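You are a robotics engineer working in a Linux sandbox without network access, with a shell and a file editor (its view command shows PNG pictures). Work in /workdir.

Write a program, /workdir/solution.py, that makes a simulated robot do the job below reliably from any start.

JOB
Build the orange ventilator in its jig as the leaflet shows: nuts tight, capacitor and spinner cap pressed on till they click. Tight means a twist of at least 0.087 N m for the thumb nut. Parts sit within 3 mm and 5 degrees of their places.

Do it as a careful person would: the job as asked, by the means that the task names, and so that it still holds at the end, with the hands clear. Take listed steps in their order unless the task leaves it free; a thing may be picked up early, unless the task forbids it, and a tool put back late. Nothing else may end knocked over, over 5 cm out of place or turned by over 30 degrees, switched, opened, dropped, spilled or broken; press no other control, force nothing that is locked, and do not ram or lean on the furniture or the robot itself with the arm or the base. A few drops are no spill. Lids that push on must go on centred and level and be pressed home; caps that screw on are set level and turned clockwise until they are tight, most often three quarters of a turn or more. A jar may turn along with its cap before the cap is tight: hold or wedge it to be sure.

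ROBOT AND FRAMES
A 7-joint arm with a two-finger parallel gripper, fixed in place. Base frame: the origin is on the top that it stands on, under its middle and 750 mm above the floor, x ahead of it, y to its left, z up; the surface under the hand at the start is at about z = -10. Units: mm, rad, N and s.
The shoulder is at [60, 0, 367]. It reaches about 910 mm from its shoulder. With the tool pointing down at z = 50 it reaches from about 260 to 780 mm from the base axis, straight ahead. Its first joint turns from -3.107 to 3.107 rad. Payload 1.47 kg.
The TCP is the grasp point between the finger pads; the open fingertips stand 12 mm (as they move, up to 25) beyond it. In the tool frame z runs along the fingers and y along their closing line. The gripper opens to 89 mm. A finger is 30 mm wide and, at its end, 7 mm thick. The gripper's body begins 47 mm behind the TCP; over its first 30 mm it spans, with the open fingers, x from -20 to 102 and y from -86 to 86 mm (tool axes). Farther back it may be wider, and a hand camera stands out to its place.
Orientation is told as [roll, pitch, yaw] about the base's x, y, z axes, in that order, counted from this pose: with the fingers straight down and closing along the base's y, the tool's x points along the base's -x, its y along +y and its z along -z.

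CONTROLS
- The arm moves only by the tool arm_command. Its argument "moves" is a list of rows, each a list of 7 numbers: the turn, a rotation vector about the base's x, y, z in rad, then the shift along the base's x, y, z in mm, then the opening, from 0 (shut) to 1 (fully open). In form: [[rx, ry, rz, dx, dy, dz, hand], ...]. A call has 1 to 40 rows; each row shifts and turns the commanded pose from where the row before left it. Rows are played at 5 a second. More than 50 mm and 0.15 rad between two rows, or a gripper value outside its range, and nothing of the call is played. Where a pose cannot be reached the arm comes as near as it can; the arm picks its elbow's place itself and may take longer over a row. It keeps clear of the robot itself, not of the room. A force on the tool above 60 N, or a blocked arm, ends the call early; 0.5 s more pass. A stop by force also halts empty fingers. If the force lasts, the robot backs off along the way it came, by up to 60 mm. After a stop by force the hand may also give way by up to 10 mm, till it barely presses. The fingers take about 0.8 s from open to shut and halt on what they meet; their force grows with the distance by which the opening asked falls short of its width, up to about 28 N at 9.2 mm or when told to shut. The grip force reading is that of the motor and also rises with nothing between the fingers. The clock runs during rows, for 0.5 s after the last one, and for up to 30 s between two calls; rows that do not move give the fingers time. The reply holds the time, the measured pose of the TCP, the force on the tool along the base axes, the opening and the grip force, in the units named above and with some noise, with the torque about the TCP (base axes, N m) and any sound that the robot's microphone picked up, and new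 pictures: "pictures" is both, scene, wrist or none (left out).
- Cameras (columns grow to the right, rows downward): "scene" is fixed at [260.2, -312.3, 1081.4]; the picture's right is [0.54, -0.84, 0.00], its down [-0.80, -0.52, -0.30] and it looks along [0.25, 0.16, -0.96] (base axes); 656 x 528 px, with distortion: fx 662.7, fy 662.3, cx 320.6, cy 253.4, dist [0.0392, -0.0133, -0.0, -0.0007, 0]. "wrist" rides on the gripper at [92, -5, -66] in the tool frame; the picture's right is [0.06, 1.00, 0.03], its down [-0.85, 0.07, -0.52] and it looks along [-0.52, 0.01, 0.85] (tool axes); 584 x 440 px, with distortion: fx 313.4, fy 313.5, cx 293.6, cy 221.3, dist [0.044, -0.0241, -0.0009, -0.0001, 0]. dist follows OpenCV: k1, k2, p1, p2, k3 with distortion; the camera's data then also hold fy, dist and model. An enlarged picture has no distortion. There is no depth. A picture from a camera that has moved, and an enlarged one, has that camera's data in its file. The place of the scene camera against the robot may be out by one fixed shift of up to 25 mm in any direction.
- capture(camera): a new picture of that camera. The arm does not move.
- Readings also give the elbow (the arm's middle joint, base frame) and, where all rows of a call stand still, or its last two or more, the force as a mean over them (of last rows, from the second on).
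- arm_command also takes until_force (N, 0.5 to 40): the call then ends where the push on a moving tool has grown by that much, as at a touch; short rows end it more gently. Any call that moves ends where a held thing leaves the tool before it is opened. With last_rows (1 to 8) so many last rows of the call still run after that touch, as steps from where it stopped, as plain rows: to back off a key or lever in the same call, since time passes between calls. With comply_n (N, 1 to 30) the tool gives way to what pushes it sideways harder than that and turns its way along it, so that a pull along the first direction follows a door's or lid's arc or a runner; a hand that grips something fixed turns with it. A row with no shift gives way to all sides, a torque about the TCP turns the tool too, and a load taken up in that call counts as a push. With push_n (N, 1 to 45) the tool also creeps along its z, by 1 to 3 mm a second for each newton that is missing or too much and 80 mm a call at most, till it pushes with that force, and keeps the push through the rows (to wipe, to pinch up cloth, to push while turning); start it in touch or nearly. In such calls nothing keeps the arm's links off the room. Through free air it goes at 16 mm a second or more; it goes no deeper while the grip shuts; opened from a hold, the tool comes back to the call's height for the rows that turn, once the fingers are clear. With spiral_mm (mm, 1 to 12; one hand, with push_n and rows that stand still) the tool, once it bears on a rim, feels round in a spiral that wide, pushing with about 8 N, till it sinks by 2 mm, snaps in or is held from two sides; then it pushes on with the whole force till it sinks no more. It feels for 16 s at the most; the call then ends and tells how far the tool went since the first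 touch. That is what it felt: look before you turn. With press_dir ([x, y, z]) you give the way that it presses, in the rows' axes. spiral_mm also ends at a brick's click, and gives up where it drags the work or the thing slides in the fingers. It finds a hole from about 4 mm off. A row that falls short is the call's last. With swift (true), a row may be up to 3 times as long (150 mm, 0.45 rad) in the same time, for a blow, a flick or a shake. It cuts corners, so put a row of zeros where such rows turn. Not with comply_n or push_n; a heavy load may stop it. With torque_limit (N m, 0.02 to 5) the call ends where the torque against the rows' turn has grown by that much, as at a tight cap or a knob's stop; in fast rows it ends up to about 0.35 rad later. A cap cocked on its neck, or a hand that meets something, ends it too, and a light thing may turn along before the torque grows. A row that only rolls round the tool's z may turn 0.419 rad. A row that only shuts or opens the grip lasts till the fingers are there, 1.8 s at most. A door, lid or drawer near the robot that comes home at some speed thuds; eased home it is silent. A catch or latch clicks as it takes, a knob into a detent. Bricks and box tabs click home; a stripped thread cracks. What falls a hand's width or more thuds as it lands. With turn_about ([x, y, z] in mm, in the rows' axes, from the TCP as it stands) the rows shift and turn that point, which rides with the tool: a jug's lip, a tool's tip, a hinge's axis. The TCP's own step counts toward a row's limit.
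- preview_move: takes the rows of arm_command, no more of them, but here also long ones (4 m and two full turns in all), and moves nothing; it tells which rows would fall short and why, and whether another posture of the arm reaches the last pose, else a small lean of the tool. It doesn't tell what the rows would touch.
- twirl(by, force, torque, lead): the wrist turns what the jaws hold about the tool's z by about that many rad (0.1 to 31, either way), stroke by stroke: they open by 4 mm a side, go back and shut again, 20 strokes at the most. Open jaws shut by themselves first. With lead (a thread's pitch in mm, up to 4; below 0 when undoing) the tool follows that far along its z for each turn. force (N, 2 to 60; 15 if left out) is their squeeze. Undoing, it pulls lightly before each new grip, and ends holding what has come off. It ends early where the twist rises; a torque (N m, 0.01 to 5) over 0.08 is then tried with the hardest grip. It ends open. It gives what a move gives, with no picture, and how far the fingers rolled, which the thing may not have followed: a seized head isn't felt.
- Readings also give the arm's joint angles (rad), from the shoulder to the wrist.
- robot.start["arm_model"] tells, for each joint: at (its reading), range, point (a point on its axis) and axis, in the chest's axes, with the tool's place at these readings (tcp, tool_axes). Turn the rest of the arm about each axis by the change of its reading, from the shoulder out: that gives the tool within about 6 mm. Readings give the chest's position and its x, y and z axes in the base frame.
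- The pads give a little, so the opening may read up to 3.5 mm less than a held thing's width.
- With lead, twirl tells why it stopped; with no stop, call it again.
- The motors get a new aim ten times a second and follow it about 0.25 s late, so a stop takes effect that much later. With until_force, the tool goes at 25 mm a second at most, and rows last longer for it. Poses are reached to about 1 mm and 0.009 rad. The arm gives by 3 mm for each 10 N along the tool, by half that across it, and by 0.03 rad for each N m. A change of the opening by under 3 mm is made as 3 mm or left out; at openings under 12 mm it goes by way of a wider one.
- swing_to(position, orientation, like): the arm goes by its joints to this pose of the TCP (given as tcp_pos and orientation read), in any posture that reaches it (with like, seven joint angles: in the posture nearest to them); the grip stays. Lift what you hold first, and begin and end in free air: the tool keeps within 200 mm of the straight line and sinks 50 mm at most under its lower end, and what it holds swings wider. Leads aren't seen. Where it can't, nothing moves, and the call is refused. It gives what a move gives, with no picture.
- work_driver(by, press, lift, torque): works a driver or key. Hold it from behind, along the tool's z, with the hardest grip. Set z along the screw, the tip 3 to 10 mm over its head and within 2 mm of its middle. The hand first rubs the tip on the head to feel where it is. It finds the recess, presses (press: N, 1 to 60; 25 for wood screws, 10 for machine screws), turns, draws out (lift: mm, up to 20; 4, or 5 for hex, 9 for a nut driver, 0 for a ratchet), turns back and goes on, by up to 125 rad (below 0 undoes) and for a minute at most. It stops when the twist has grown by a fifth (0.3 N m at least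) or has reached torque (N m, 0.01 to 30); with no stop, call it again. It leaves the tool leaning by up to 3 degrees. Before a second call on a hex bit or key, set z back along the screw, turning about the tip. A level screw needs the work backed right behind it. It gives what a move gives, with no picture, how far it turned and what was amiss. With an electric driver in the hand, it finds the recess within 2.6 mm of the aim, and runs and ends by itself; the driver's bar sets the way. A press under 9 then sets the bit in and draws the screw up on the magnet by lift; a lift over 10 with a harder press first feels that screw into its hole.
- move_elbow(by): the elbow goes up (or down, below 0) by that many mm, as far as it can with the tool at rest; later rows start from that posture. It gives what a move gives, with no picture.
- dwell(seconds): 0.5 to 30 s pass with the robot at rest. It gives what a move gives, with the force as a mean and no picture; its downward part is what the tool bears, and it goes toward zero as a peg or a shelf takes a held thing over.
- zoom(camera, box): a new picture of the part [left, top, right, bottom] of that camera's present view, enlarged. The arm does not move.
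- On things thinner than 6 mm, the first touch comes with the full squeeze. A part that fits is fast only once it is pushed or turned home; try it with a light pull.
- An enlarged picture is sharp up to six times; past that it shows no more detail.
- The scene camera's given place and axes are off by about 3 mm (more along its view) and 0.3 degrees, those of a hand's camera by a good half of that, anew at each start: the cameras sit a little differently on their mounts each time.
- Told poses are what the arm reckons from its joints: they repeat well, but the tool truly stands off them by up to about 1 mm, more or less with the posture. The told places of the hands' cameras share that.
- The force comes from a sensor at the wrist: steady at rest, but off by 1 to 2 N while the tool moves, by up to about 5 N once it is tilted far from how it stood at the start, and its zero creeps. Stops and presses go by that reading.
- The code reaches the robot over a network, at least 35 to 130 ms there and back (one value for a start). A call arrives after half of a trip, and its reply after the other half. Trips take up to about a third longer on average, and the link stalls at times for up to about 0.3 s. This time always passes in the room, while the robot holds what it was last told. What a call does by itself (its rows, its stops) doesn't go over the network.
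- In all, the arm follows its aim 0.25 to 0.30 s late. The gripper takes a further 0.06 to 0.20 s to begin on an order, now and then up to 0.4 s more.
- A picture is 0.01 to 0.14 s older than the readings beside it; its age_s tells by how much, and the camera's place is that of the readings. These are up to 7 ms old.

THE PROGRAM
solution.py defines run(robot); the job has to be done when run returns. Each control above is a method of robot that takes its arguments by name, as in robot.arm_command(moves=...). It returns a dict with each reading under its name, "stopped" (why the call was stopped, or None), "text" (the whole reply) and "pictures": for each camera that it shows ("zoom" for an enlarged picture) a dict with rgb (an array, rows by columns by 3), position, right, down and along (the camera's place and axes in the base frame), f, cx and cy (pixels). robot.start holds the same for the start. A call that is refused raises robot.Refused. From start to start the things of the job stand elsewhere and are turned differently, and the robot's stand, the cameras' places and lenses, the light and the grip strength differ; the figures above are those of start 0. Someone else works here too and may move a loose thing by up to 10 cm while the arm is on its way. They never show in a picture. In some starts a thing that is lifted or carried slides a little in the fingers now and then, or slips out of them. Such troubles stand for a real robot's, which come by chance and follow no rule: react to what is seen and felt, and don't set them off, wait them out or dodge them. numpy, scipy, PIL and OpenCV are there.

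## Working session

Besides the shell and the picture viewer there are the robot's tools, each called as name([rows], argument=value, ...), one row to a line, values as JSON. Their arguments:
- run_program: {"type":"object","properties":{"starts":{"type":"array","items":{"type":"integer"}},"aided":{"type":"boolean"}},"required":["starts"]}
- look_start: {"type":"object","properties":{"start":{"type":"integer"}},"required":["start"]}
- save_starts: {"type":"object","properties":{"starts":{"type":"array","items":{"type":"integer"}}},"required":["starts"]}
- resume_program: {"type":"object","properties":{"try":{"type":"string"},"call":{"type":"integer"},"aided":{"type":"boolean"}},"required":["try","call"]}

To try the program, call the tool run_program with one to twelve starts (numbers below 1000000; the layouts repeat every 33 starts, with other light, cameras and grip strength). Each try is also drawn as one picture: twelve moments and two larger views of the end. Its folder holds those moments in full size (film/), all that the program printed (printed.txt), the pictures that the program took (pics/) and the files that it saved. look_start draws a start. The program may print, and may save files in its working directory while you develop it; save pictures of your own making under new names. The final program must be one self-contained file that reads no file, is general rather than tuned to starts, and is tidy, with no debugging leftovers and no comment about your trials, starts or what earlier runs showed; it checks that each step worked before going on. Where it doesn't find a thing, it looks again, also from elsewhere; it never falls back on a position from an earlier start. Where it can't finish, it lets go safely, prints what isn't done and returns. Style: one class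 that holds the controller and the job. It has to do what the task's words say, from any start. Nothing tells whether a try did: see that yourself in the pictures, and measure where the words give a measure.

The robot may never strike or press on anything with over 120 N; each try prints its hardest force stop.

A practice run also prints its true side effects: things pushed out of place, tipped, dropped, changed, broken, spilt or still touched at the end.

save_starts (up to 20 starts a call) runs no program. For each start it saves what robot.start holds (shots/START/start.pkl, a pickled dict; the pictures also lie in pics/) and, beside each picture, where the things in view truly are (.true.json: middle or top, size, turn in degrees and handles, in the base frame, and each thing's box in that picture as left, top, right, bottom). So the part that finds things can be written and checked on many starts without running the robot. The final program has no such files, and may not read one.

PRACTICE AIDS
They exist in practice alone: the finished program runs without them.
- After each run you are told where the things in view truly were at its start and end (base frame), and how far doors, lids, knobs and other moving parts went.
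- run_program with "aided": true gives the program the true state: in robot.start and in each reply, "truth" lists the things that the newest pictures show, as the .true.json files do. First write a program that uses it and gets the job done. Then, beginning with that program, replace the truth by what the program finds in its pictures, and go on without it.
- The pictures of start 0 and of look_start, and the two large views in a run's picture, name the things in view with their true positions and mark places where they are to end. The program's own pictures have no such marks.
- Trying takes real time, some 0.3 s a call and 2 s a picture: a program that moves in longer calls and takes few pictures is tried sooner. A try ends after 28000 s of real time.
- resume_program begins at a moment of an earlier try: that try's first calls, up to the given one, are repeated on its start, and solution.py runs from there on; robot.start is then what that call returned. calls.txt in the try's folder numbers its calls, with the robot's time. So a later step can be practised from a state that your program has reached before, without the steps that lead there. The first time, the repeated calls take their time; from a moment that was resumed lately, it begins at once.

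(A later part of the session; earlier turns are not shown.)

```bash
cd /workdir && cat src/h_job.py && cat src/e_arm.py
```

```text
    # ------------------------------------------------------------ nuts and snap fits

    def twirl(self, sign, **options):
        """Turns the nut between the fingers on (1) or off (-1); gives how far they rolled and the twist that stopped them."""
        text = self.note(self.robot.twirl(by=31 * sign, force=15, lead=0.7 * sign, **options))["text"]
        self.opening = self.gap
        if self.gap < 5:
            self.last_met["nut"] = point(self.tcp, self.table)
            raise Trouble("a nut fell off its stud")
        slipping = re.search(r"at about ([\d.]+) N m", text)
        return self.reply["fingers rolled"], float(slipping[1]) if slipping else NUT_TORQUE * ("rose to the torque" in text)

    def tighten(self):
        """Runs the nut in the fingers down its stud till it is tight; takes it off again if it binds too soon."""
        middle, nut, total = self.held_pose().place, self.held, 0.0
        self.held = None
        if apart(middle, self.tcp) > 1.0:
            self.grip(nut.gap + 8)
            self.move(point(middle, self.tcp[2]))
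        for _ in range(5):
            rolled, twist = self.twirl(1, torque=NUT_TORQUE)
            total += rolled
            if twist > 1.4 * NUT_TIGHT:
                break
        if total > 20 and twist >= NUT_TIGHT:
            self.move(self.aim + 25 * UP, step=10.0, rest=0)
            return
        for _ in range(4):
            self.twirl(-1)
            if self.gap < nut.gap + 3:
                self.opening, self.held = 0.0, nut
                raise Trouble("a nut does not run down its stud")
        raise Trouble("a nut sticks on its stud", final=True)

    def push(self, slant):
        """Presses harder and harder till it clicks or something gives way; `slant` is the level force for each newton down."""
        start, aim, rest = self.tcp, self.tcp, self.force
        bending = 0.55 * heading(bearing(start[:2] - SHOULDER))
        for _ in range(20):
            force = self.force - rest
            if self.clicked or force[2] > PRESS_FORCE or apart(self.tcp, start) > 2.5 or start[2] - self.tcp[2] > 6:
                break
            shift = 2 * (1.5 * slant - bending - UP) + 0.4 * point(force + force[2] * slant, 0)
            aim = self.tcp if self.move(self.aim + shift, rest=2) else aim + shift
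        self.aim = aim
        self.play(self.rows_to(start, self.aim_axes, 8.0) + self.rows_to(start + 10 * UP, self.aim_axes) + self.still(1))

    def press(self, step):
        """Presses a part home with the shut fingertips.

        The pocket overhangs the shell, which stands loose in the jig and would tip: there the push slants toward the axis.
        """
        outward = self.jig.axes @ point(step.place, 0) / POCKET_OUT
        top = self.seated(step, step.home + KINDS[step.name].height).place + tip_reach(0) * UP + 2 * outward
        self.move(point(self.tcp, top[2] + 10))
        self.grip(0.0)
        for slant in (0.36, 0.46, 0.28, 0.55, 0.4):
            if not self.clicked:
                self.move(top + 10 * UP, tool_axes(side_of(self.aim_axes)), rest=2)
                self.lower(top - 6 * UP, 2.0, step=2.0)
                self.push(-slant * outward)
        if not self.clicked:
            raise Trouble(f"the {step.name} does not click", final=True)

    def push_down(self, step):
        """Pushes a part down to the shaft's shoulder, with a fingertip on either side of the shaft."""
        top = self.seated(step, step.home + KINDS[step.name].height).place + tip_reach(14) * UP
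        poses = [(top, tool_axes(side_of(self.axes) + turned)) for turned in SIDES]
        axes = poses[self.roomiest(poses, 14, 14, 0.05 * np.abs(wrap(SIDES)))[0] or 0][1]
        self.move(point(self.tcp, max(self.tcp[2], top[2] + 45)), rest=0)
        self.opening = 14.0
        self.travel(top + 40 * UP, axes)
        self.lower(top - 8 * UP, 3.0, step=2.5)
        if self.tcp[2] > top[2] + 1:
            self.bear_down(PRESS_FORCE + 4)
        if self.tcp[2] > top[2] + 3:
            raise Trouble(f"the {step.name} does not go down to its seat", final=True)
        self.move(self.aim + 25 * UP, step=10.0, rest=0)

    # ------------------------------------------------------------ the job

    def make_room(self):
        """Moves the cap if it lies where the impeller's blades would bar the way to it."""
        if apart(self.likeliest("cap").pose.place, self.jig.place) < KINDS["impeller"].radius * self.scale + 70:
            self.set_down(self.take(self.spot("cap")).pitch or 0.0)

    def do(self, step):
        part = KINDS[step.name]
        if step.name == "impeller":
            self.make_room()
        self.fetch(step.name)
        self.clicked = False
        yaw = self.put(step)
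        if step.name == "nut":
            self.tighten()
        else:
            self.let_go()
            if step.travel:
                self.press(step)
            if step.snug:
                self.push_down(step)
        self.loose[step.name] -= 1
        shape = column(part.radius, -step.home, part.height) if step.name == "impeller" else part.points
        self.built.append(placed(self.seated(step, step.home - step.travel, yaw), shape))

    def recover(self):
        """Frees the hand after a step went wrong."""
        self.move(self.aim + 30 * UP, step=10)
        self.raise_elbow()
        if self.jig:
            self.untangle()
        if self.held:
            self.set_down(self.held.pitch)

    def attempt(self, action, *arguments, tries=12):
        for count in range(1, tries + 1):
            try:
                if count > 1:
                    self.recover()
                return action(*arguments)
            except Trouble as trouble:
                if trouble.final or count == tries:
                    raise
                print(f"Trying again: {trouble}.")

    def withdraw(self):
        """Leaves the hand empty and well clear of the work."""
        self.recover()
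        self.move(point(self.tcp, max(self.tcp[2], self.table + BLIND_HEIGHT)))
        self.grip(FULL_GAP)

    def build(self):
        """Does the steps in their order; whatever stops them, the hand lets go safely and what is left is told."""
        left = list(STEPS)
        try:
            for action in (self.find_jig, self.survey, self.feel_table):
                self.attempt(action)
            while left:
                self.attempt(self.do, left[0])
                left.pop(0)
            print("The ventilator is built.")
        except Exception as trouble:
            print(f"Stopped: {trouble}. Not done: {', '.join(step.name for step in left)}.")
        try:
            self.attempt(self.withdraw, tries=2)
        except (Trouble, self.robot.Refused) as trouble:
            print(f"The hand is not clear: {trouble}.")


def run(robot):
    Assembler(robot).build()


class Trouble(Exception):
    """A step went wrong; `final` tells that it is of no use to try it again."""

    def __init__(self, text, final=False):
        super().__init__(text)
        self.final = final


class Assembler:
    """Drives the robot through the job."""

    def __init__(self, robot):
        self.robot = robot
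        self.model = robot.start["arm_model"]
        self.aim_axes, self.clicked = np.eye(3), False
        self.note(robot.start)
        self.opening = self.gap
        self.lens = make_view(robot.start["pictures"]["wrist"])
        self.lens_place = (self.lens.eye - self.tcp) @ self.axes
        self.lens_axes = self.axes.T @ self.lens.axes
        self.mount_fix = np.zeros(6)
        self.table, self.scale = -6.0, 1.0
        self.jig = None
        self.things, self.clutter, self.built = [], np.zeros((0, 3)), []
        self.cells = self.bare = self.seen = self.bounds = self.table_tone = None
        self.loose = Counter({name: part.count for name, part in KINDS.items()})
        self.last_met, self.not_there, self.lenience = {}, [], 0.0
        self.held = None

    # ------------------------------------------------------------ the arm

    def note(self, reply):
        self.reply = reply
        self.tcp = np.array(reply["tcp_pos"], float)
        self.axes = Rotation.from_euler("xyz", reply["orientation"]).as_matrix() @ TOOL_DOWN
        self.joints = np.array(reply["joint angles"], float)
        self.force = np.array(reply["wrist_force"], float)
        self.gap = float(reply["finger_gap"])
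        self.clicked |= any(sound in reply["text"].partition("heard")[2] for sound in ("snap", "click"))
        self.aim = self.tcp
        if angle_between(self.axes, self.aim_axes) > 0.012:
            self.aim_axes = self.axes
        return reply

    def forward(self, joints):
        """The tool's place and axes at these joint angles, and each joint's axis and a point on it."""
        turned, shift = np.eye(3), np.array(self.robot.start["chest position"], float)
        lines, points = [], []
        for axis, pivot, angle in zip(unit(np.array(self.model["axis"])), np.array(self.model["point"]),
                                      joints - self.model["at"]):
            lines.append(turned @ axis)
            points.append(turned @ pivot + shift)
            own = cv2.Rodrigues(axis * angle)[0]
            shift, turned = shift + turned @ (pivot - own @ pivot), turned @ own
        return (turned @ self.model["tcp"] + shift, turned @ np.array(self.model["tool_axes"]).T,
                np.array(lines), np.array(points))

    def near_wall(self, place, axes):
        """Whether the hand, its camera or the wrist would pass the back or an end of the table, as far as that is known."""
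        if self.bounds is None:
            return False
        local = ((place + HAND_CORNERS @ axes.T - self.jig.place) @ self.jig.axes)[:, :2]
        room = np.maximum(6, -0.12 * HAND_CORNERS[:, 2:])
        return (local - room < self.bounds[0]).any() or (local + room > self.bounds[1]).any()

    def posture(self, place, axes):
        """Joint angles for this pose with the elbow straight up; None where they come near a limit."""
        if place[2] > 200 and apart(place, SHOULDER) < 240 or self.near_wall(place, axes):
            return None
        azimuth = bearing(place[:2] - SHOULDER)
        joints = np.array([azimuth, 0.4, 0.0, 1.9, 0.0, 0.9, wrap(azimuth - side_of(axes))])
        free = [0, 1, 3, 4, 5, 6]
        for _ in range(40):
            at, now, lines, points = self.forward(joints)
            error = np.r_[(place - at) / 300, cv2.Rodrigues(axes @ now.T)[0].ravel()]
            if np.linalg.norm(error) < 5e-4:
                low, high = np.array(self.model["range"]).T
                inside = (joints > low + 0.05).all() and (joints < high - 0.05).all()
                return joints if inside and joints[3] > 0.55 and abs(joints[4]) < (1.6 if joints[5] > 0.25 else 0.6) else None
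            slopes = np.vstack([np.cross(lines, at - points).T / 300, lines.T])[:, free]
            step = slopes.T @ np.linalg.solve(slopes @ slopes.T + 1e-3 * np.eye(6), error)
            joints[free] += step * min(1.0, 0.4 / np.abs(step).max())
        return None

    def mind_load(self):
        """Tells by the fingers' gap where the held part is gone, or where the rotor has slid down to its thin end."""
        held = self.held
        if held.name == "rotor" and max(held.gap - 6, 2) < self.gap < held.gap - 2:
            held.place, held.gap = held.place - 36 * held.axes[:, 2], self.gap
        elif self.gap < max(held.gap - 4, 1.5):
            self.last_met[held.name.replace("upended ", "")], self.held = point(self.tcp, self.table), None
            raise Trouble(f"the {held.name} slipped out of the fingers")

    def play(self, rows, **options):
        for first in range(0, len(rows), 40):
            self.note(self.robot.arm_command(moves=np.array(rows[first:first + 40], float).tolist(), **options))
            if self.held:
                self.mind_load()
            if self.reply["stopped"]:
                break
        return self.reply["stopped"]

    def rows_to(self, place, axes, step=45.0):
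        shift, twist = place - self.aim, turn_vector(axes @ self.aim_axes.T)
        count = int(max(1, np.ceil(np.linalg.norm(shift) / step), np.ceil(np.linalg.norm(twist) / 0.14)))
        self.aim, self.aim_axes = np.array(place, float), axes
        return [[*twist / count, *shift / count, self.opening / FULL_GAP]] * count

    def still(self, count):
        return [[0, 0, 0, 0, 0, 0, self.opening / FULL_GAP]] * count

    def move(self, place=None, axes=None, step=45.0, rest=1, **options):
        """A straight move; tells why it was stopped, if it was."""
        rows = self.rows_to(self.tcp if place is None else place, self.aim_axes if axes is None else axes, step)
        return self.play(rows + self.still(0 if options else rest), **options)

    def way_across(self, place, axes):
        """Poses on the way to this one, round the robot's base; the wrist turns far only with the fingers straight down."""
        azimuths = np.array([bearing(at[:2] - SHOULDER) for at in (self.aim, place)])
        middles = azimuths - [self.joints[6], 0.0]
        sides = middles + wrap([side_of(self.aim_axes), side_of(axes)] - middles)
        stops = [np.r_[at, side, turn_vector(tool_axes(side).T @ turned)]
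                 for at, side, turned in zip((self.aim, place), sides, (self.aim_axes, axes))]
        if np.ptp(sides - azimuths) > 0.6:
            stops[1:1] = [np.r_[self.within_reach(stop[:3], tool_axes(azimuth)), stop[3], 0, 0, 0]
                          for stop, azimuth in zip(stops, azimuths)]
        for start, end in zip(stops, stops[1:]):
            change, nearest = end - start, min(300.0, apart(start, SHOULDER), apart(end, SHOULDER))
            count = max(np.linalg.norm(change[:3]) / 42, abs(change[3]) / 0.14, np.linalg.norm(change[4:]) / 0.12)
            for stop in np.linspace(start, end, int(np.ceil(count)) + 1)[1:]:
                out = stop[:2] - SHOULDER
                yield point(SHOULDER + unit(out) * max(np.linalg.norm(out), nearest), stop[2]), tool_axes(stop[3]) @ turn(stop[4:])

    def within_reach(self, place, axes):
        """The nearest place at this height, toward the middle of the arm's range, that the tool reaches with these axes."""
        missing = MID_REACH - apart(place, SHOULDER)
        for shift in np.arange(0.0, min(abs(missing), 210), 20):
            near = place + np.sign(missing) * shift * heading(bearing(place[:2] - SHOULDER))
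            if self.posture(near, axes) is not None:
                return near
        return place

    def raised(self, poses):
        """The poses, lifted till the hand and its load pass over all that stands on the table."""
        places = np.array([place for place, _ in poses])
        heights = np.full(len(poses), BLIND_HEIGHT)
        if len(self.clutter):
            points, relief = self.obstacles(), np.zeros(self.bare.shape)
            np.maximum.at(relief, self.cell_of(points), points[:, 2] - self.table)
            about = self.loose - Counter([self.held.name] if self.held else [])
            tallest = max((KINDS[name].height for name in about), default=0) * self.scale
            relief = np.maximum(ndimage.maximum_filter(relief, 31), tallest)
            load = [placed(self.held, KINDS[self.held.name].points)] if self.held else []
            body = np.vstack([hand_points(max(self.gap, self.opening), min(self.gap, self.opening), 25), WRIST_SWEEP] + load)
            heights = np.array([(relief[self.cell_of(place + body @ axes.T)] - body @ axes[2]).max() for place, axes in poses])
            along = np.r_[0, np.cumsum(np.linalg.norm(np.diff(places[:, :2], axis=0), axis=1) + 10)]
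            heights = (np.minimum(heights + 15, TOP_HEIGHT) - 0.7 * np.abs(along - along[:, None])).max(1)
        places[:, 2] = np.maximum(places[:, 2], self.table + heights)
        return [(self.within_reach(place, axes), axes) for place, (_, axes) in zip(places, poses)]

    def way_to(self, place, axes):
        """The poses from over the hand to over this place; lifting them can move them aside, so it is done twice."""
        return self.raised(self.raised([(self.aim, self.aim_axes), *self.way_across(place, axes)]))

    def clear_of_robot(self, place, axes):
        """Whether the arm gets to this pose without meeting its own body."""
        if min(apart(place, SHOULDER), apart(place - 260 * axes[:, 2], SHOULDER)) > 340:
            return True
        way = self.way_to(place, axes)
        way = way[::len(way) // 34 + 1] + [(at, axes) for at in np.linspace(way[-1][0], place, 5)]
        rows = [[*turn_vector(next_axes @ last_axes.T), *(at - last), 0.6]
                for (last, last_axes), (at, next_axes) in zip([(self.aim, self.aim_axes)] + way, way)]
        return "fall short" not in self.robot.preview_move(moves=np.array(rows).tolist())["text"]

    def follow(self, poses, step, **options):
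        stopped = self.play([row for at, axes in poses for row in self.rows_to(at, axes, step)], **options)
        if stopped or np.linalg.norm(self.tcp - poses[-1][0]) > 10:
            raise Trouble("the arm did not get where it was sent")

    def swing(self, place, axes, joints):
        """Goes to a pose by the joints, into this posture; tells whether there was a way."""
        angles = Rotation.from_matrix(axes @ TOOL_DOWN).as_euler("xyz")
        try:
            self.note(self.robot.swing_to(position=place.tolist(), orientation=angles.tolist(), like=joints.tolist()))
        except self.robot.Refused:
            return False
        return True

    def raise_elbow(self, drift=0.3):
        """Takes the elbow back to straight up where it has drifted so far aside."""
        joints = self.posture(self.aim, self.aim_axes)
        if abs(self.joints[2]) > drift and joints is not None:
            stray = np.linalg.norm(self.forward((joints + self.joints) / 2)[0] - self.forward(joints)[0])
            if stray > 10:
                self.move(self.aim + min(stray, 60) * UP)
            if not self.swing(self.aim, self.aim_axes, joints):
                self.note(self.robot.move_elbow(by=150))

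    def untangle(self):
        """Where the elbow or the wrist has wound itself far round, swings the arm into an easy posture high over the table."""
        if abs(self.joints[2]) < 1.0 and abs(self.joints[4]) < 1.8 and abs(self.joints[6]) < 4.0:
            return
        self.move(point(self.tcp, max(self.tcp[2], self.table + BLIND_HEIGHT)))
        for azimuth in np.linspace(bearing(self.tcp[:2] - SHOULDER), bearing(self.jig.place[:2] - SHOULDER), 3):
            place, axes = point(SHOULDER, self.table + TOP_HEIGHT) + 390 * heading(azimuth), tool_axes(azimuth)
            joints = self.posture(place, axes)
            if joints is not None and self.swing(place, axes, joints):
                return

    def travel(self, place, axes):
        """Goes to a pose over the top of all that stands on the table, slowly with a load, and comes down to it gently."""
        place, step = np.array(place, float), 22.0 if self.held else 49.0
        if np.linalg.norm(place - self.aim) > 25 or angle_between(axes, self.aim_axes) > 0.15:
            way = self.way_to(place, axes)
            if np.linalg.norm(way[0][0] - self.aim) > 3:
                self.follow(way[:1], step)
            sweep_angle = np.ptp([bearing(at[:2] - SHOULDER) for at, _ in way])
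            for leg in np.array_split(range(1, len(way)), int(sweep_angle / 0.7) + 1):
                self.follow([way[index] for index in leg], step)
                self.raise_elbow(0.6)
            self.raise_elbow()
        self.follow([(place, axes), (place, axes)], 10.0, until_force=8.0)

    def arm_fits(self, place, axes, obstacles):
        """Whether the arm can come down to this pose with its wrist and forearm clear of the obstacles."""
        postures = [self.posture(place + rise * UP, axes) for rise in (0, 70)]
        if any(joints is None for joints in postures):
            return False
        elbow, wrist = self.forward(postures[0])[3][3:5]
        return cdist(np.linspace(elbow, wrist, 9), obstacles).min() > ARM_RADIUS + 12 and self.clear_of_robot(place, axes)

    def roomiest(self, poses, gap, closed, extra=0.0, but=None):
        """Which of these tool poses is within reach and leaves the hand most room, and how hemmed in it is there."""
        obstacles = self.obstacles(but)
        with_robot = np.vstack([obstacles, TRUNK + self.table * UP])
        costs = extra + np.array([crowding(with_robot, place, axes, gap, closed)
                                  + 0.01 * wrap(side_of(axes) - bearing(place[:2] - SHOULDER)) ** 2 for place, axes in poses])
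        for index in np.argsort(costs):
            if self.arm_fits(*poses[index], obstacles):
                return index, costs[index]
        return None, np.inf

    # ------------------------------------------------------------ the cameras

    def picture(self, camera="wrist"):
        view = make_view(self.robot.capture(camera=camera)["pictures"][camera])
        return remount(view, self.mount_fix) if camera == "wrist" else view

    def wrist_view(self):
        """The wrist camera where it is now, without a new picture."""
        view = SimpleNamespace(**vars(self.lens))
        view.eye, view.axes = self.tcp + self.axes @ self.lens_place, self.axes @ self.lens_axes
        return remount(view, self.mount_fix)

    def close_up(self, points, margin):
        """An enlarged wrist picture that takes in these points and a margin about them."""
        view, points = self.wrist_view(), np.atleast_2d(points)
        pixels = project(view, points)
        pad = margin * view.focal[0] / max(((points - view.eye) @ view.axes[:, 2]).min(), 50.0)
        size = np.array(view.rgb.shape[1::-1])
        low, high = np.clip(pixels.min(0) - pad, 0, size - 20), np.clip(pixels.max(0) + pad, 20, size)
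        box = [int(v) for v in (*low, *np.maximum(high, low + 20))]
        return remount(make_view(self.robot.zoom(camera="wrist", box=box)["pictures"]["zoom"]), self.mount_fix)

    def look_down(self, target, height, side):
        """Takes the wrist camera over the target, looking straight down, as near to `side` as can be reached."""
        for pull in (0, 60, -60, 120, -120, 200):
            eye = point(target[:2] - pull * unit(target[:2] - SHOULDER), self.table + height)
            for offset in sorted(np.arange(-3.0, 3.1, 0.25), key=abs):
                down = -heading(side + offset)
                axes = np.array([np.cross(down, -UP), down, -UP]).T @ self.lens_axes.T
                place = eye - axes @ self.lens_place
                if self.posture(place, axes) is not None:
                    return self.travel(place, axes)
        raise Trouble("no view from above can be reached")

    def look_at(self, target, distance, side):
        """Puts the target in the middle of the wrist camera's picture, with the fingers down."""
        axes = tool_axes(side)
        self.travel(target - axes @ (self.lens_axes[:, 2] * distance + self.lens_place), axes)

    # ------------------------------------------------------------ the jig

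    def sight_jig(self, guess):
        """Looks down on a place; the jig's pose and the picture of it if it is there."""
        self.look_down(guess, 330, bearing(guess[:2] - SHOULDER) + 1.6)
        for place in jig_sightings(self.picture(), self.table + 34)[:2]:
            view = self.close_up(place, 80)
            for centre in jig_sightings(view, self.table + 34)[:1]:
                pose = max((jig_from_above(view, point(centre, self.table), scale) for scale in np.arange(0.94, 1.1, 0.03)),
                           key=lambda found: found.match)
                if pose.match > 0.55:
                    return pose, view
        return None, None

    def find_jig(self):
        """Finds the jig, and from views all round it the kit's scale, the table and the camera's true mount."""
        places = jig_sightings(make_view(self.robot.start["pictures"]["scene"]), 25)[:2]
        places += [point(SHOULDER, 0) + 470 * heading(azimuth) for azimuth in (-0.2, 0.5, -0.9, 0.15, -0.55, -1.3)]
        for place in places:
            pose, top = self.sight_jig(place)
            if pose is not None:
                break
        else:
            raise Trouble("the jig was not found")
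        azimuth, views = bearing(pose.place[:2] - SHOULDER), [top]
        for side, distance, aside in ((2.5, 230, 0), (1.1, 300, 60), (-1.1, 300, -60), (-2.5, 230, 0)):
            self.look_at(pose.place + 60 * UP + aside * heading(azimuth + side + np.pi / 2), distance, azimuth + side)
            views.append(self.close_up(np.vstack([placed(pose, stud_places() + STUD_TOP * UP), pose.place + 20 * UP]), 14))
        self.jig = fit(views, jig_outline, pose, freedom(across=3, up=5, yaw=0.03, scale=0.03),
                       (10, 9, 7, 5, 4, 3, 2, 2), search=12, mount=np.array([2, 2, 2, 0.003, 0.003, 0.003]))
        if self.jig.match < 0.5:
            raise Trouble("the views of the jig do not agree")
        self.mount_fix, self.table, self.scale = self.jig.fix, self.jig.place[2], self.jig.scale
```

```bash
cd /workdir && cat src/d_find.py && cat src/d_hand.py
```

```text
# ---------------------------------------------------------------- finding things

# The half widths of the patch that a part covers on the table, and how far its middle may lie from the patch's.
PATCHES = {"grommet": (2, 11, 7), "spacer": (2, 13, 9), "nut": (2, 14, 7), "bush": (2, 16, 9), "cap": (2, 20, 12),
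           "capacitor": (2, 22, 15), "rotor": (7, 30, 15), "stator": (22, 56, 18), "front shell": (30, 56, 18),
           "impeller": (19, 42, 70)}

# The ranges of a part's tones: its lightness against the table's, its red and its blue.
ANY, WHITE = (-9, 9), ((-0.3, 9), (-0.14, 0.17), (-0.29, 0.07))
COLOURS = {"spacer": WHITE, "cap": WHITE, "capacitor": WHITE, UPENDED: WHITE, "grommet": ((-9, -0.35), *WHITE[1:]),
           "nut": (ANY, (-0.15, 0.42), (-9, -0.3)), "bush": (ANY, (0.14, 0.6), (-9, -0.48)),
           "rotor": ((-9, 0.55), (-0.25, 0.25), (-0.35, 9)), "stator": (ANY, (-9, 0.57), (-9, -0.28)),
           "front shell": (ANY, (0.62, 9), ANY), "impeller": (ANY, (-9, -0.27), (-0.05, 9))}

# The pitches in which a small round part may come to rest after a fall.
TUMBLES = {"bush": (QUARTER,), "spacer": (QUARTER,), "grommet": (QUARTER,), "nut": (0.87, QUARTER, np.pi),
           "cap": (QUARTER, 1.75, 2.21, 2.74, np.pi)}


def jig_sightings(view, level):
    """Places where a red bowl stands on a warm-coloured plate, the likeliest first."""
    step = 2.0
    grid = level_grid([400, -100, level], 700, step)
    pixels = project(view, grid)
    tone, seen = sample(tones(view), pixels), in_frame(view, pixels)
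    red, warm = np.clip((tone[..., 1] - 0.3) / 0.25, 0, 1) * seen, (tone[..., 1] > 0.05) * seen

    def band(image, inner, outer):
        return (disc_mean(image, outer / step) * outer ** 2
                - disc_mean(image, inner / step) * inner ** 2) / (outer ** 2 - inner ** 2)

    bowl = band(red, 17, 46)
    score = (bowl - 0.5 * disc_mean(red, 11 / step) + 0.5 * band(warm, 48, 60) - 0.5 * band(warm, 95, 130)
             - 0.5 * band(red, 50, 58)) * (bowl > 0.5)
    found = []
    while score.max() > 0.2 and len(found) < 3:
        place = grid[np.unravel_index(score.argmax(), score.shape)]
        found.append(place)
        score[np.linalg.norm(grid - place, axis=-1) < 70] = 0
    return found


def pocket_bearing(view, centre, table):
    """The way from the jig's axis to the dark walls of the capacitor's pocket."""
    corners = [point((POCKET_OUT + a * 10, b * 18.8), POCKET_TOP - 2) for a, b in ((-1, -1), (1, -1), (1, 1), (-1, 1))]
    walls = np.vstack([line(a, b, 12)[:, :3] for a, b in zip(corners, corners[1:] + corners[:1])])
    floor = point((POCKET_OUT, 0), POCKET_FLOOR) + (walls - walls.mean(0)) * 0.5
    angles = np.radians(np.arange(0.0, 360.0, 1.0))
    poses = [make_pose(point(centre, table), angle) for angle in angles]
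    wall_tone, floor_tone = (sample(tones(view), project(view, np.array([placed(p, part) for p in poses])))
                             for part in (walls, floor))
    score = np.minimum(floor_tone[..., 1], 0.8).mean(1) + (floor_tone - wall_tone)[..., :2].sum(-1).mean(1)
    return angles[score.argmax()]


def jig_from_above(view, place, scale):
    """The jig's pose in a view from above, from a guess of its place and scale."""
    seat = sweep(view, seat_outline, make_pose(place, scale=scale), 10)
    seat = fit([view], seat_outline, seat, freedom(across=2, up=3, scale=0.03), (5, 3, 2))
    pose = make_pose(seat.place, pocket_bearing(view, seat.place, place[2]), scale)
    return fit([view], jig_outline, pose, freedom(across=2, up=5, yaw=0.03, scale=0.03), (12, 9, 6, 4, 3, 2))


def finger_mask(view, tcp, axes, gap):
    """The pixels of a wrist picture that the fingers cover."""
    mask = np.zeros(view.rgb.shape[:2], np.uint8)
    low, high, _ = hand_boxes(gap, gap)
    for least, most in zip(low[-6:], high[-6:]):
        corners = block(least - 4, most + 4, 500) @ axes.T + tcp
        cv2.fillConvexPoly(mask, cv2.convexHull(np.int32(np.clip(project(view, corners), -3000, 3000))), 1)
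    return mask > 0


def bare_table(view, typical, hidden):
    """The pixels that show the table's own top, in light or in shadow."""
    tone = tones(view)
    ground = np.broadcast_to(np.float32(typical), tone.shape)
    for dark, tolerance, sigma in ((1.0, 0.16, 40), (0.8, 0.11, 20), (0.7, 0.10, 10)):
        light, red, blue = np.moveaxis(tone - ground, -1, 0)
        like = (np.hypot(red, blue) < tolerance) & (light > -dark) & (light < 0.6 * dark) & ~hidden
        like = ndimage.binary_erosion(like, np.ones((3, 3))).astype(np.float32)
        weight = cv2.GaussianBlur(like, (0, 0), sigma)[..., None]
        ground = (cv2.GaussianBlur(tone * like[..., None], (0, 0), sigma) + 0.01 * ground) / (weight + 0.01)
    light, red, blue = np.moveaxis(tone - ground, -1, 0)
    bare = (np.hypot(red, blue) < 0.11) & (light > -0.7) & (light < 0.35) & ~hidden
    steep = contrast(np.hypot(*np.gradient(tone, axis=(0, 1))))
    labels, _ = ndimage.label(ndimage.binary_erosion(bare & (steep < 0.02 + 2 * np.median(steep))))
    sizes = np.bincount(labels.ravel())
    return ndimage.binary_dilation((labels > 0) & (sizes[labels] > 0.15 * sizes[1:].max(initial=0)), iterations=3, mask=bare)


def lumps(covered, least=2.8):
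    """The cells of a map in the middle of its covered patches, widest first, and each one's half width."""
    depth = ndimage.gaussian_filter(ndimage.distance_transform_edt(covered), 0.8) * MAP_STEP
    labels, count = ndimage.label((depth >= ndimage.maximum_filter(depth, 7)) & (depth > least), np.ones((3, 3)))
    cells = np.round(ndimage.center_of_mass(labels > 0, labels, range(1, count + 1))).astype(int)
    return sorted(((depth[tuple(cell)], tuple(cell)) for cell in cells), reverse=True)


def bulges(covered):
    """The lumps that stick out of wider patches."""
    wide = disc_mean(disc_mean(covered, 32 / MAP_STEP) > 0.9999, 32 / MAP_STEP) > 1e-4
    return lumps(covered & ~wide, 2.1)


def off_colour(name, view, pose, table_tone):
    """How far a match is marked down because the picture lacks the part's colour there; glare excuses much."""
    part = KINDS[name]
    tone = sample(tones(view), project(view, placed(pose, 0.85 * part.points + 0.15 * part.middle * UP)))
    colour = np.array([np.percentile(tone[:, 0], 75) - table_tone[0], np.median(tone[:, 1]), np.percentile(tone[:, 2], 25)])
    amiss = np.abs(colour - np.clip(colour, *np.transpose(COLOURS[name]))).sum()
    glare = colour[0] > (0.1 if unit(view.eye - pose.place)[2] > 0.97 else 0.45)
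    return min(3 * amiss, 0.15 if glare or part.radius > 20 else 0.5)


def attitudes(name, tumbled):
    """The pitches in which a part is looked for, each with its yaws; `tumbled` adds those after a fall."""
    if name in ("capacitor", UPENDED):
        return {pitch: np.arange(18) * np.pi / 18 for pitch in ((0.0,) if name == UPENDED else (-QUARTER, 0.0))}
    if name == "rotor":
        return {pitch: np.arange(90 if pitch else 1) * np.pi / 45 for pitch in (0.0, *ROTOR_PITCHES)}
    if name in ("front shell", "impeller"):
        return {0.0: SIDES / (4 if name == "front shell" else 3)}
    return {pitch: SIDES if 0 < pitch < np.pi else [0.0] for pitch in (0.0, *TUMBLES.get(name, ()) * tumbled)}


def guesses(view, name, middle, scale, tumbled, search):
    """Rough poses of a part that rests near this point of the table, one for each pitch that suits the view."""
    part = KINDS[name]

    def swept(yaw, pitch):
        pose = resting(name, middle, scale, yaw, pitch)
        seen = placed(pose, part.middle * UP)
        pose.place += point(on_level(view, project(view, middle + 6 * UP), seen[2]) - seen, 0)
        return sweep(view, part.outline, pose, search)

    poses = [max((swept(yaw, pitch) for yaw in yaws), key=lambda pose: pose.match)
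             for pitch, yaws in attitudes(name, tumbled).items()]
    return [pose for pose in poses if pose.match > max(other.match for other in poses) - 0.12]


def neighbours(name, pose):
    """Resting poses of a large part that are near this one, but too far from it for a fit to get there."""
    if name == "rotor" and abs(pitch_of(pose.axes)) > 0.5:
        return [resting(name, footing(name, pose), pose.scale, bearing(pose.axes[:, 1]) - QUARTER + turned, pitch)
                for turned in np.arange(-2, 3) * 0.025 for pitch in ROTOR_PITCHES]
    return [swung(pose, pose.place, turned * pose.axes[:, 2]) for turned in np.arange(-7, 8) * 0.04 if KINDS[name].radius > 50]


def recognise(view, name, *where):
    """The pose near a point of the table in which the part best explains the view."""
    outline, poses = KINDS[name].outline, []
    for rough in guesses(view, name, *where):
        others = neighbours(name, rough) if rough.match > 0.45 else []
        poses.append(refit(view, outline, rough, others, freedom(across=2, yaw=0.05, scale=0.01), (5, 3, 2)))
        poses[-1].match = (poses[-1].match + max(rough.match, sweep(view, outline, poses[-1], 0).match)) / 2
    return max(poses, key=lambda pose: pose.match + 0.03 * abs(pose.axes[2, 2]))


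def slipped(view, name, pose, pinch, axes, was_up):
    """The pose that a part has slid or swung into, between pads that meet it at `pinch` and close along y of `axes`."""
    part, (x, y, z) = KINDS[name], axes.T
    swing = y * (0.03 if part.height > 20 else 0.005)
    slips = [np.r_[shift, 0, 0, 0, 0] for shift in (0.3 * x, 0.2 * y, 3 * UP, 3 * was_up)]
    slips += [np.r_[np.cross(swing, pose.place - pinch), swing, 0], *freedom(scale=0.005 if part.radius > 20 else 0.02)]
    slips += [np.r_[0, 0, 0, 0.03 * pose.axes[:, 2], 0]] * int(part.radius > 50)
    others = neighbours(name, pose)
    if name == "rotor":
        others = [swung(pose, pinch, 0.07 * k * y) for k in range(-13, 14)]
        others += [shifted(pose, np.r_[slide * pose.axes[:, 2], 0, 0, 0, 0]) for slide in (-24, -16, -8, 8)]
    near = refit(view, part.outline, pose, others, slips, (7, 5, 3, 2))
    far = refit(view, part.outline, pose, others, slips, (14, 10, 7, 5, 3, 2), search=8)
    between_pads = ((placed(far, part.points) - pinch) @ z).min() < 2.5
    return far if between_pads and far.match > near.match + 0.15 else near


def read_label(view, pose):
    """The capacitor's pose with z toward the bold line of its print, and whether that was seen."""
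    facing = unit(view.eye - pose.place) @ pose.axes[:, 0]
    if abs(facing) < 0.35:
        return pose, False
    pose = pose if facing > 0 else overturned("capacitor", pose, 2)
    y, z = np.meshgrid(np.linspace(-13, 13, 105), np.linspace(21.5, 2.9, 76))
    light = sample(tones(view), project(view, placed(pose, np.stack([0 * y + 8.2, y, z], -1))))[..., 0].copy()
    ink = cv2.morphologyEx(light, cv2.MORPH_BLACKHAT, np.ones((13, 13), np.uint8))
    upper, lower = ink[:38].mean(), ink[38:].mean()
    if max(upper, lower) < 0.07:
        return pose, False
    return (pose if upper > lower else overturned("capacitor", pose, 0)), True


def read_collar(view, pose):
    """The pose of a nut that stands on end and is seen aslant: upside down if its collar shows."""
    if abs(pose.axes[2, 2]) < 0.9 or unit(view.eye - pose.place)[2] > 0.97:
        return pose
    poses = [pose, fit([view], KINDS["nut"].outline, overturned("nut", pose), freedom(across=3, scale=0.02), search=5)]
    upside_down, upright = sorted(poses, key=lambda either: either.axes[2, 2])
    return upside_down if sweep(view, collar_outline, upside_down, 0).match > 0.37 else upright


def make_thing(name, pose, sure=True):
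    """A part on the table; `sure` tells whether it is known which end is its top."""
    if name == UPENDED and abs(pitch_of(pose.axes)) > 0.5:
        flat = resting("capacitor", footing(name, pose), pose.scale, bearing(pose.axes[:, 1]), -QUARTER)
        name, flat.match, pose, sure = "capacitor", pose.match, flat, False
    return SimpleNamespace(name=name, pose=pose, points=placed(pose, KINDS[name].points), sure=sure, missed=False, failed=[])


# ---------------------------------------------------------------- room for the hand

def hand_boxes(gap, closed):
    """The hand as boxes in the tool's frame: least corner, greatest corner, and the room that each wants."""
    tip, inner = tip_reach(closed), gap / 2
    boxes = [((-37, -50, -150), (37, 50, -75), 15), ((-25, -50, -75), (25, 50, -45), 10),
             ((-14, -min(inner + 49, 86), -85), (14, min(inner + 49, 86), -38), 12),
             ((-55, -16, -117), (-33, 16, -78), 15), ((20, -25, -110), (107, 18, -58), 15),
             ((-50, -50, -300), (50, 50, -150), 25)]
    for low, high, near, far in ((closed / 2 + 1, inner + 7, tip - 8, tip), (closed / 2 + 1, inner + 13, tip - 38, tip - 8),
                                 (inner, inner + 30, -40, tip - 38)):
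        boxes += [((-15, low, near), (15, high, far), 6), ((-15, -high, near), (15, -low, far), 6)]
    return [np.array(column, float) for column in zip(*boxes)]


def hand_points(gap, closed, step):
    return np.vstack([block(low, high, step) for low, high, _ in zip(*hand_boxes(gap, closed))])


HAND_CORNERS = hand_points(70.0, 10.0, 500)
WRIST_SWEEP = circle(70 + ARM_RADIUS, -220.0)[:, :3]


def crowding(obstacles, place, axes, gap, closed):
    """How badly the hand would be hemmed in at this pose: 0 with room all round, 1 or more at a touch."""
    low, high, room = hand_boxes(gap, closed)
    local = (obstacles[np.linalg.norm(obstacles - place, axis=1) < 330] - place) @ axes
    if not len(local):
        return 0.0
    clear = np.maximum(low[:, None] - local, local - high[:, None]).max(-1).min(1)
    return float((np.maximum(1 - clear / room, 0) ** 2).sum())


# ---------------------------------------------------------------- grips and seats

def make_grip(offset, lean, width, tips, spot, pitch=None, past=None, cost=0.0, aside=0.0):
    """A way to take a part.

    The camera stands `offset` round from the part's y. The lowest corner of the pads is `tips` over the table and
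    `past` beyond the part's point `spot`. With `pitch` the grip only serves to set the part down elsewhere, tipped so.
    The hand comes and goes `aside` toward its camera.
    """
    if past is None:
        past = np.clip(2 / np.tan(abs(lean) + 1e-6), 3, 15)
    return SimpleNamespace(offset=offset, lean=lean, width=width, tips=tips, spot=spot, pitch=pitch, past=past, cost=cost,
                           aside=aside)


def upright_grips(name):
    """Grips on a standing part that it can be put in with."""
    part = KINDS[name]
    if name == "impeller":
        between_blades = ((-37, -0.65, 10.0, 3.5), (-32, -0.45, 12.0, 3.5), (-92, 0.45, 12.0, 3.5),
                          (-40, 0.0, 13.0, 3.5), (-100, 0.0, 13.0, 26.5))
        return [make_grip(np.radians(offset + third), lean, part.width, tips, (0, 0, 0), past=past, cost=0.1 * (tips - 10))
                for offset, lean, tips, past in between_blades for third in (0, 120, 240)]
    if name == "capacitor":
        return [make_grip(-face * QUARTER, 0.0, part.width, part.tips, (5 * face, 0, 0)) for face in (1, -1)]
    return [make_grip(offset, lean, part.width, part.tips, (0, 0, 0), cost=0.3 * abs(lean))
            for offset in (SIDES[3::6] if name == "front shell" else SIDES)
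            for lean in ((0.0, -0.25, -0.5, -0.7, 0.25, 0.45) if name == "rotor" else (0.0,))]


def tipping_grip(name, pose, goal):
    """The leaning grip on a fallen part that tips it to the pitch `goal` when the hand leans the other way."""
    part, pitch = KINDS[name], pitch_of(pose.axes)
    top = unit(pose.axes @ turn([0.0, -goal, 0.0]) @ UP * [1, 1, 0])
    offset, angle = bearing(-top) - bearing(pose.axes[:, 1]), abs(wrap(pitch - goal))
    spot = (60.0 if name == "rotor" else part.middle) * UP
    height = ((spot - part.points) @ pose.axes[2]).max()
    if name == "rotor":
        return make_grip(offset, 0.7 - angle, part.width, max(height - 12, 2.0), spot, past=0.0)
    lean = 0.61 * angle
    reach = ((part.points - spot) @ pose.axes.T @ top).min() + 1.5 + 30 * np.cos(lean)
    if name != "capacitor":
        reach = min(reach, (height - 1.5) / np.tan(lean))
    return make_grip(offset, -lean, part.width, 1.5, spot, goal, past=reach)


def grips(name, pose):
    """All ways to take a part in this pose; those that only carry it to a better place cost more."""
    part, pitch = KINDS[name], pitch_of(pose.axes)
    upright = abs(pitch) < 0.5
    goal = 0.0 if abs(pitch) < 2.0 else QUARTER if 0 < pitch < 2.9 else -QUARTER
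    ways = upright_grips(name) if upright else [tipping_grip(name, pose, goal)]
    if name == UPENDED:
        ways = [tipping_grip(name, pose, flat) for flat in (-QUARTER, QUARTER)]
        holds = [(offset, width, part.tips) for offset, width in zip(SIDES[::6], (16.4, 24.4) * 2)]
    elif name == "capacitor":
        holds = [(offset, 33.8, 2.0) for offset in (-QUARTER, QUARTER)]
        holds += [(offset, 16.4 if abs(np.cos(pitch)) > 0.5 else 24.4, 2.0) for offset in (0, np.pi)]
    elif not upright:
        holds = [(offset, 2 * part.radius, part.radius / 3) for offset in (SIDES if abs(pitch) > 2.5 else SIDES[6::12])]
        holds += [(offset, part.height, 1.5) for offset in (0, np.pi) if name in TUMBLES and abs(np.cos(pitch)) < 0.2]
    else:
        holds = [(offset, part.width, part.tips if part.radius > 20 else 1.5) for offset in SIDES]
    if upright and name in ("rotor", "impeller"):
        return ways
    for offset, width, tips in holds:
        carry = partial(make_grip, offset, width=width, tips=tips, spot=part.middle * UP, pitch=pitch)
        ways += [carry(lean, cost=CARRY_COST + 0.3 * abs(lean)) for lean in (0.0, -0.25, -0.5, -0.75, 0.25, 0.45)]
        ways += [carry(lean, past=past, cost=CARRY_COST + cost, aside=10.0)
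                 for lean, past, cost in ((0.0, 25.0, 0.1), (0.12, 25.0, 0.15), (0.17, 26.5, 0.4))]
    return ways


def make_step(name, entry, home, mark, lift=0.0, place=(0.0, 0.0), force=5.0, yaws=(), drop=0.0, travel=0.0, snug=False,
              hidden=False):
    """A step of the leaflet.

    The part's foot enters its seat at the height `entry` and comes to rest at `home`. It is let go `drop` over that,
    or is pressed or screwed down from there by `travel`. `mark` is the outline, `lift` over the table, by which the
    seat is sighted; `yaws` are the turns that fit. A `snug` part hides its seat, and may have to be pushed on; a
    `hidden` one has to be lifted out of its seat to be looked at.
    """
    return SimpleNamespace(name=name, entry=entry, home=home, mark=mark, lift=lift, place=place, force=force, yaws=yaws,
                           drop=drop, travel=travel, snug=snug, hidden=hidden)


PROBES = [(radius * heading(2.4 * k), 0.015 * radius * (0, 1, -1)[k % 3])
          for k, radius in enumerate([0.0, 0.0, *np.linspace(1.0, 2.8, 14)])]
STEPS = [make_step("capacitor", POCKET_TOP, 33.4, pocket_outline, place=(POCKET_OUT, 0.0), yaws=(0.0, np.pi), travel=1.2),
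         make_step("bush", 26.1, 21.2, seat_outline, force=6.0),
         make_step("stator", 52.0, 28.3, jig_outline, force=10.0),
         make_step("rotor", 62.0, 22.9, jig_outline, force=6.0, hidden=True),
         make_step("spacer", 142.0, 57.4, shaft_outline, 22.9, drop=12.5),
         make_step("bush", 142.0, 69.2, shaft_outline, 22.9),
         make_step("front shell", 142.0, 50.4, studs_outline, force=12.0, yaws=tuple(SIDES[3::6])),
         *[make_step(name, STUD_TOP, home, partial(thread_edges, stud=stud), place=stud[:2], force=3.5, travel=travel)
           for name, home, travel in (("grommet", 82.6, 0.0), ("nut", 98.2, 4.4)) for stud in stud_places()],
         make_step("impeller", 142.0, 111.4, shaft_outline, 22.9, force=6.0, snug=True),
         make_step("cap", 142.0, 134.0, hub_outline, 111.4, travel=1.2)]
```

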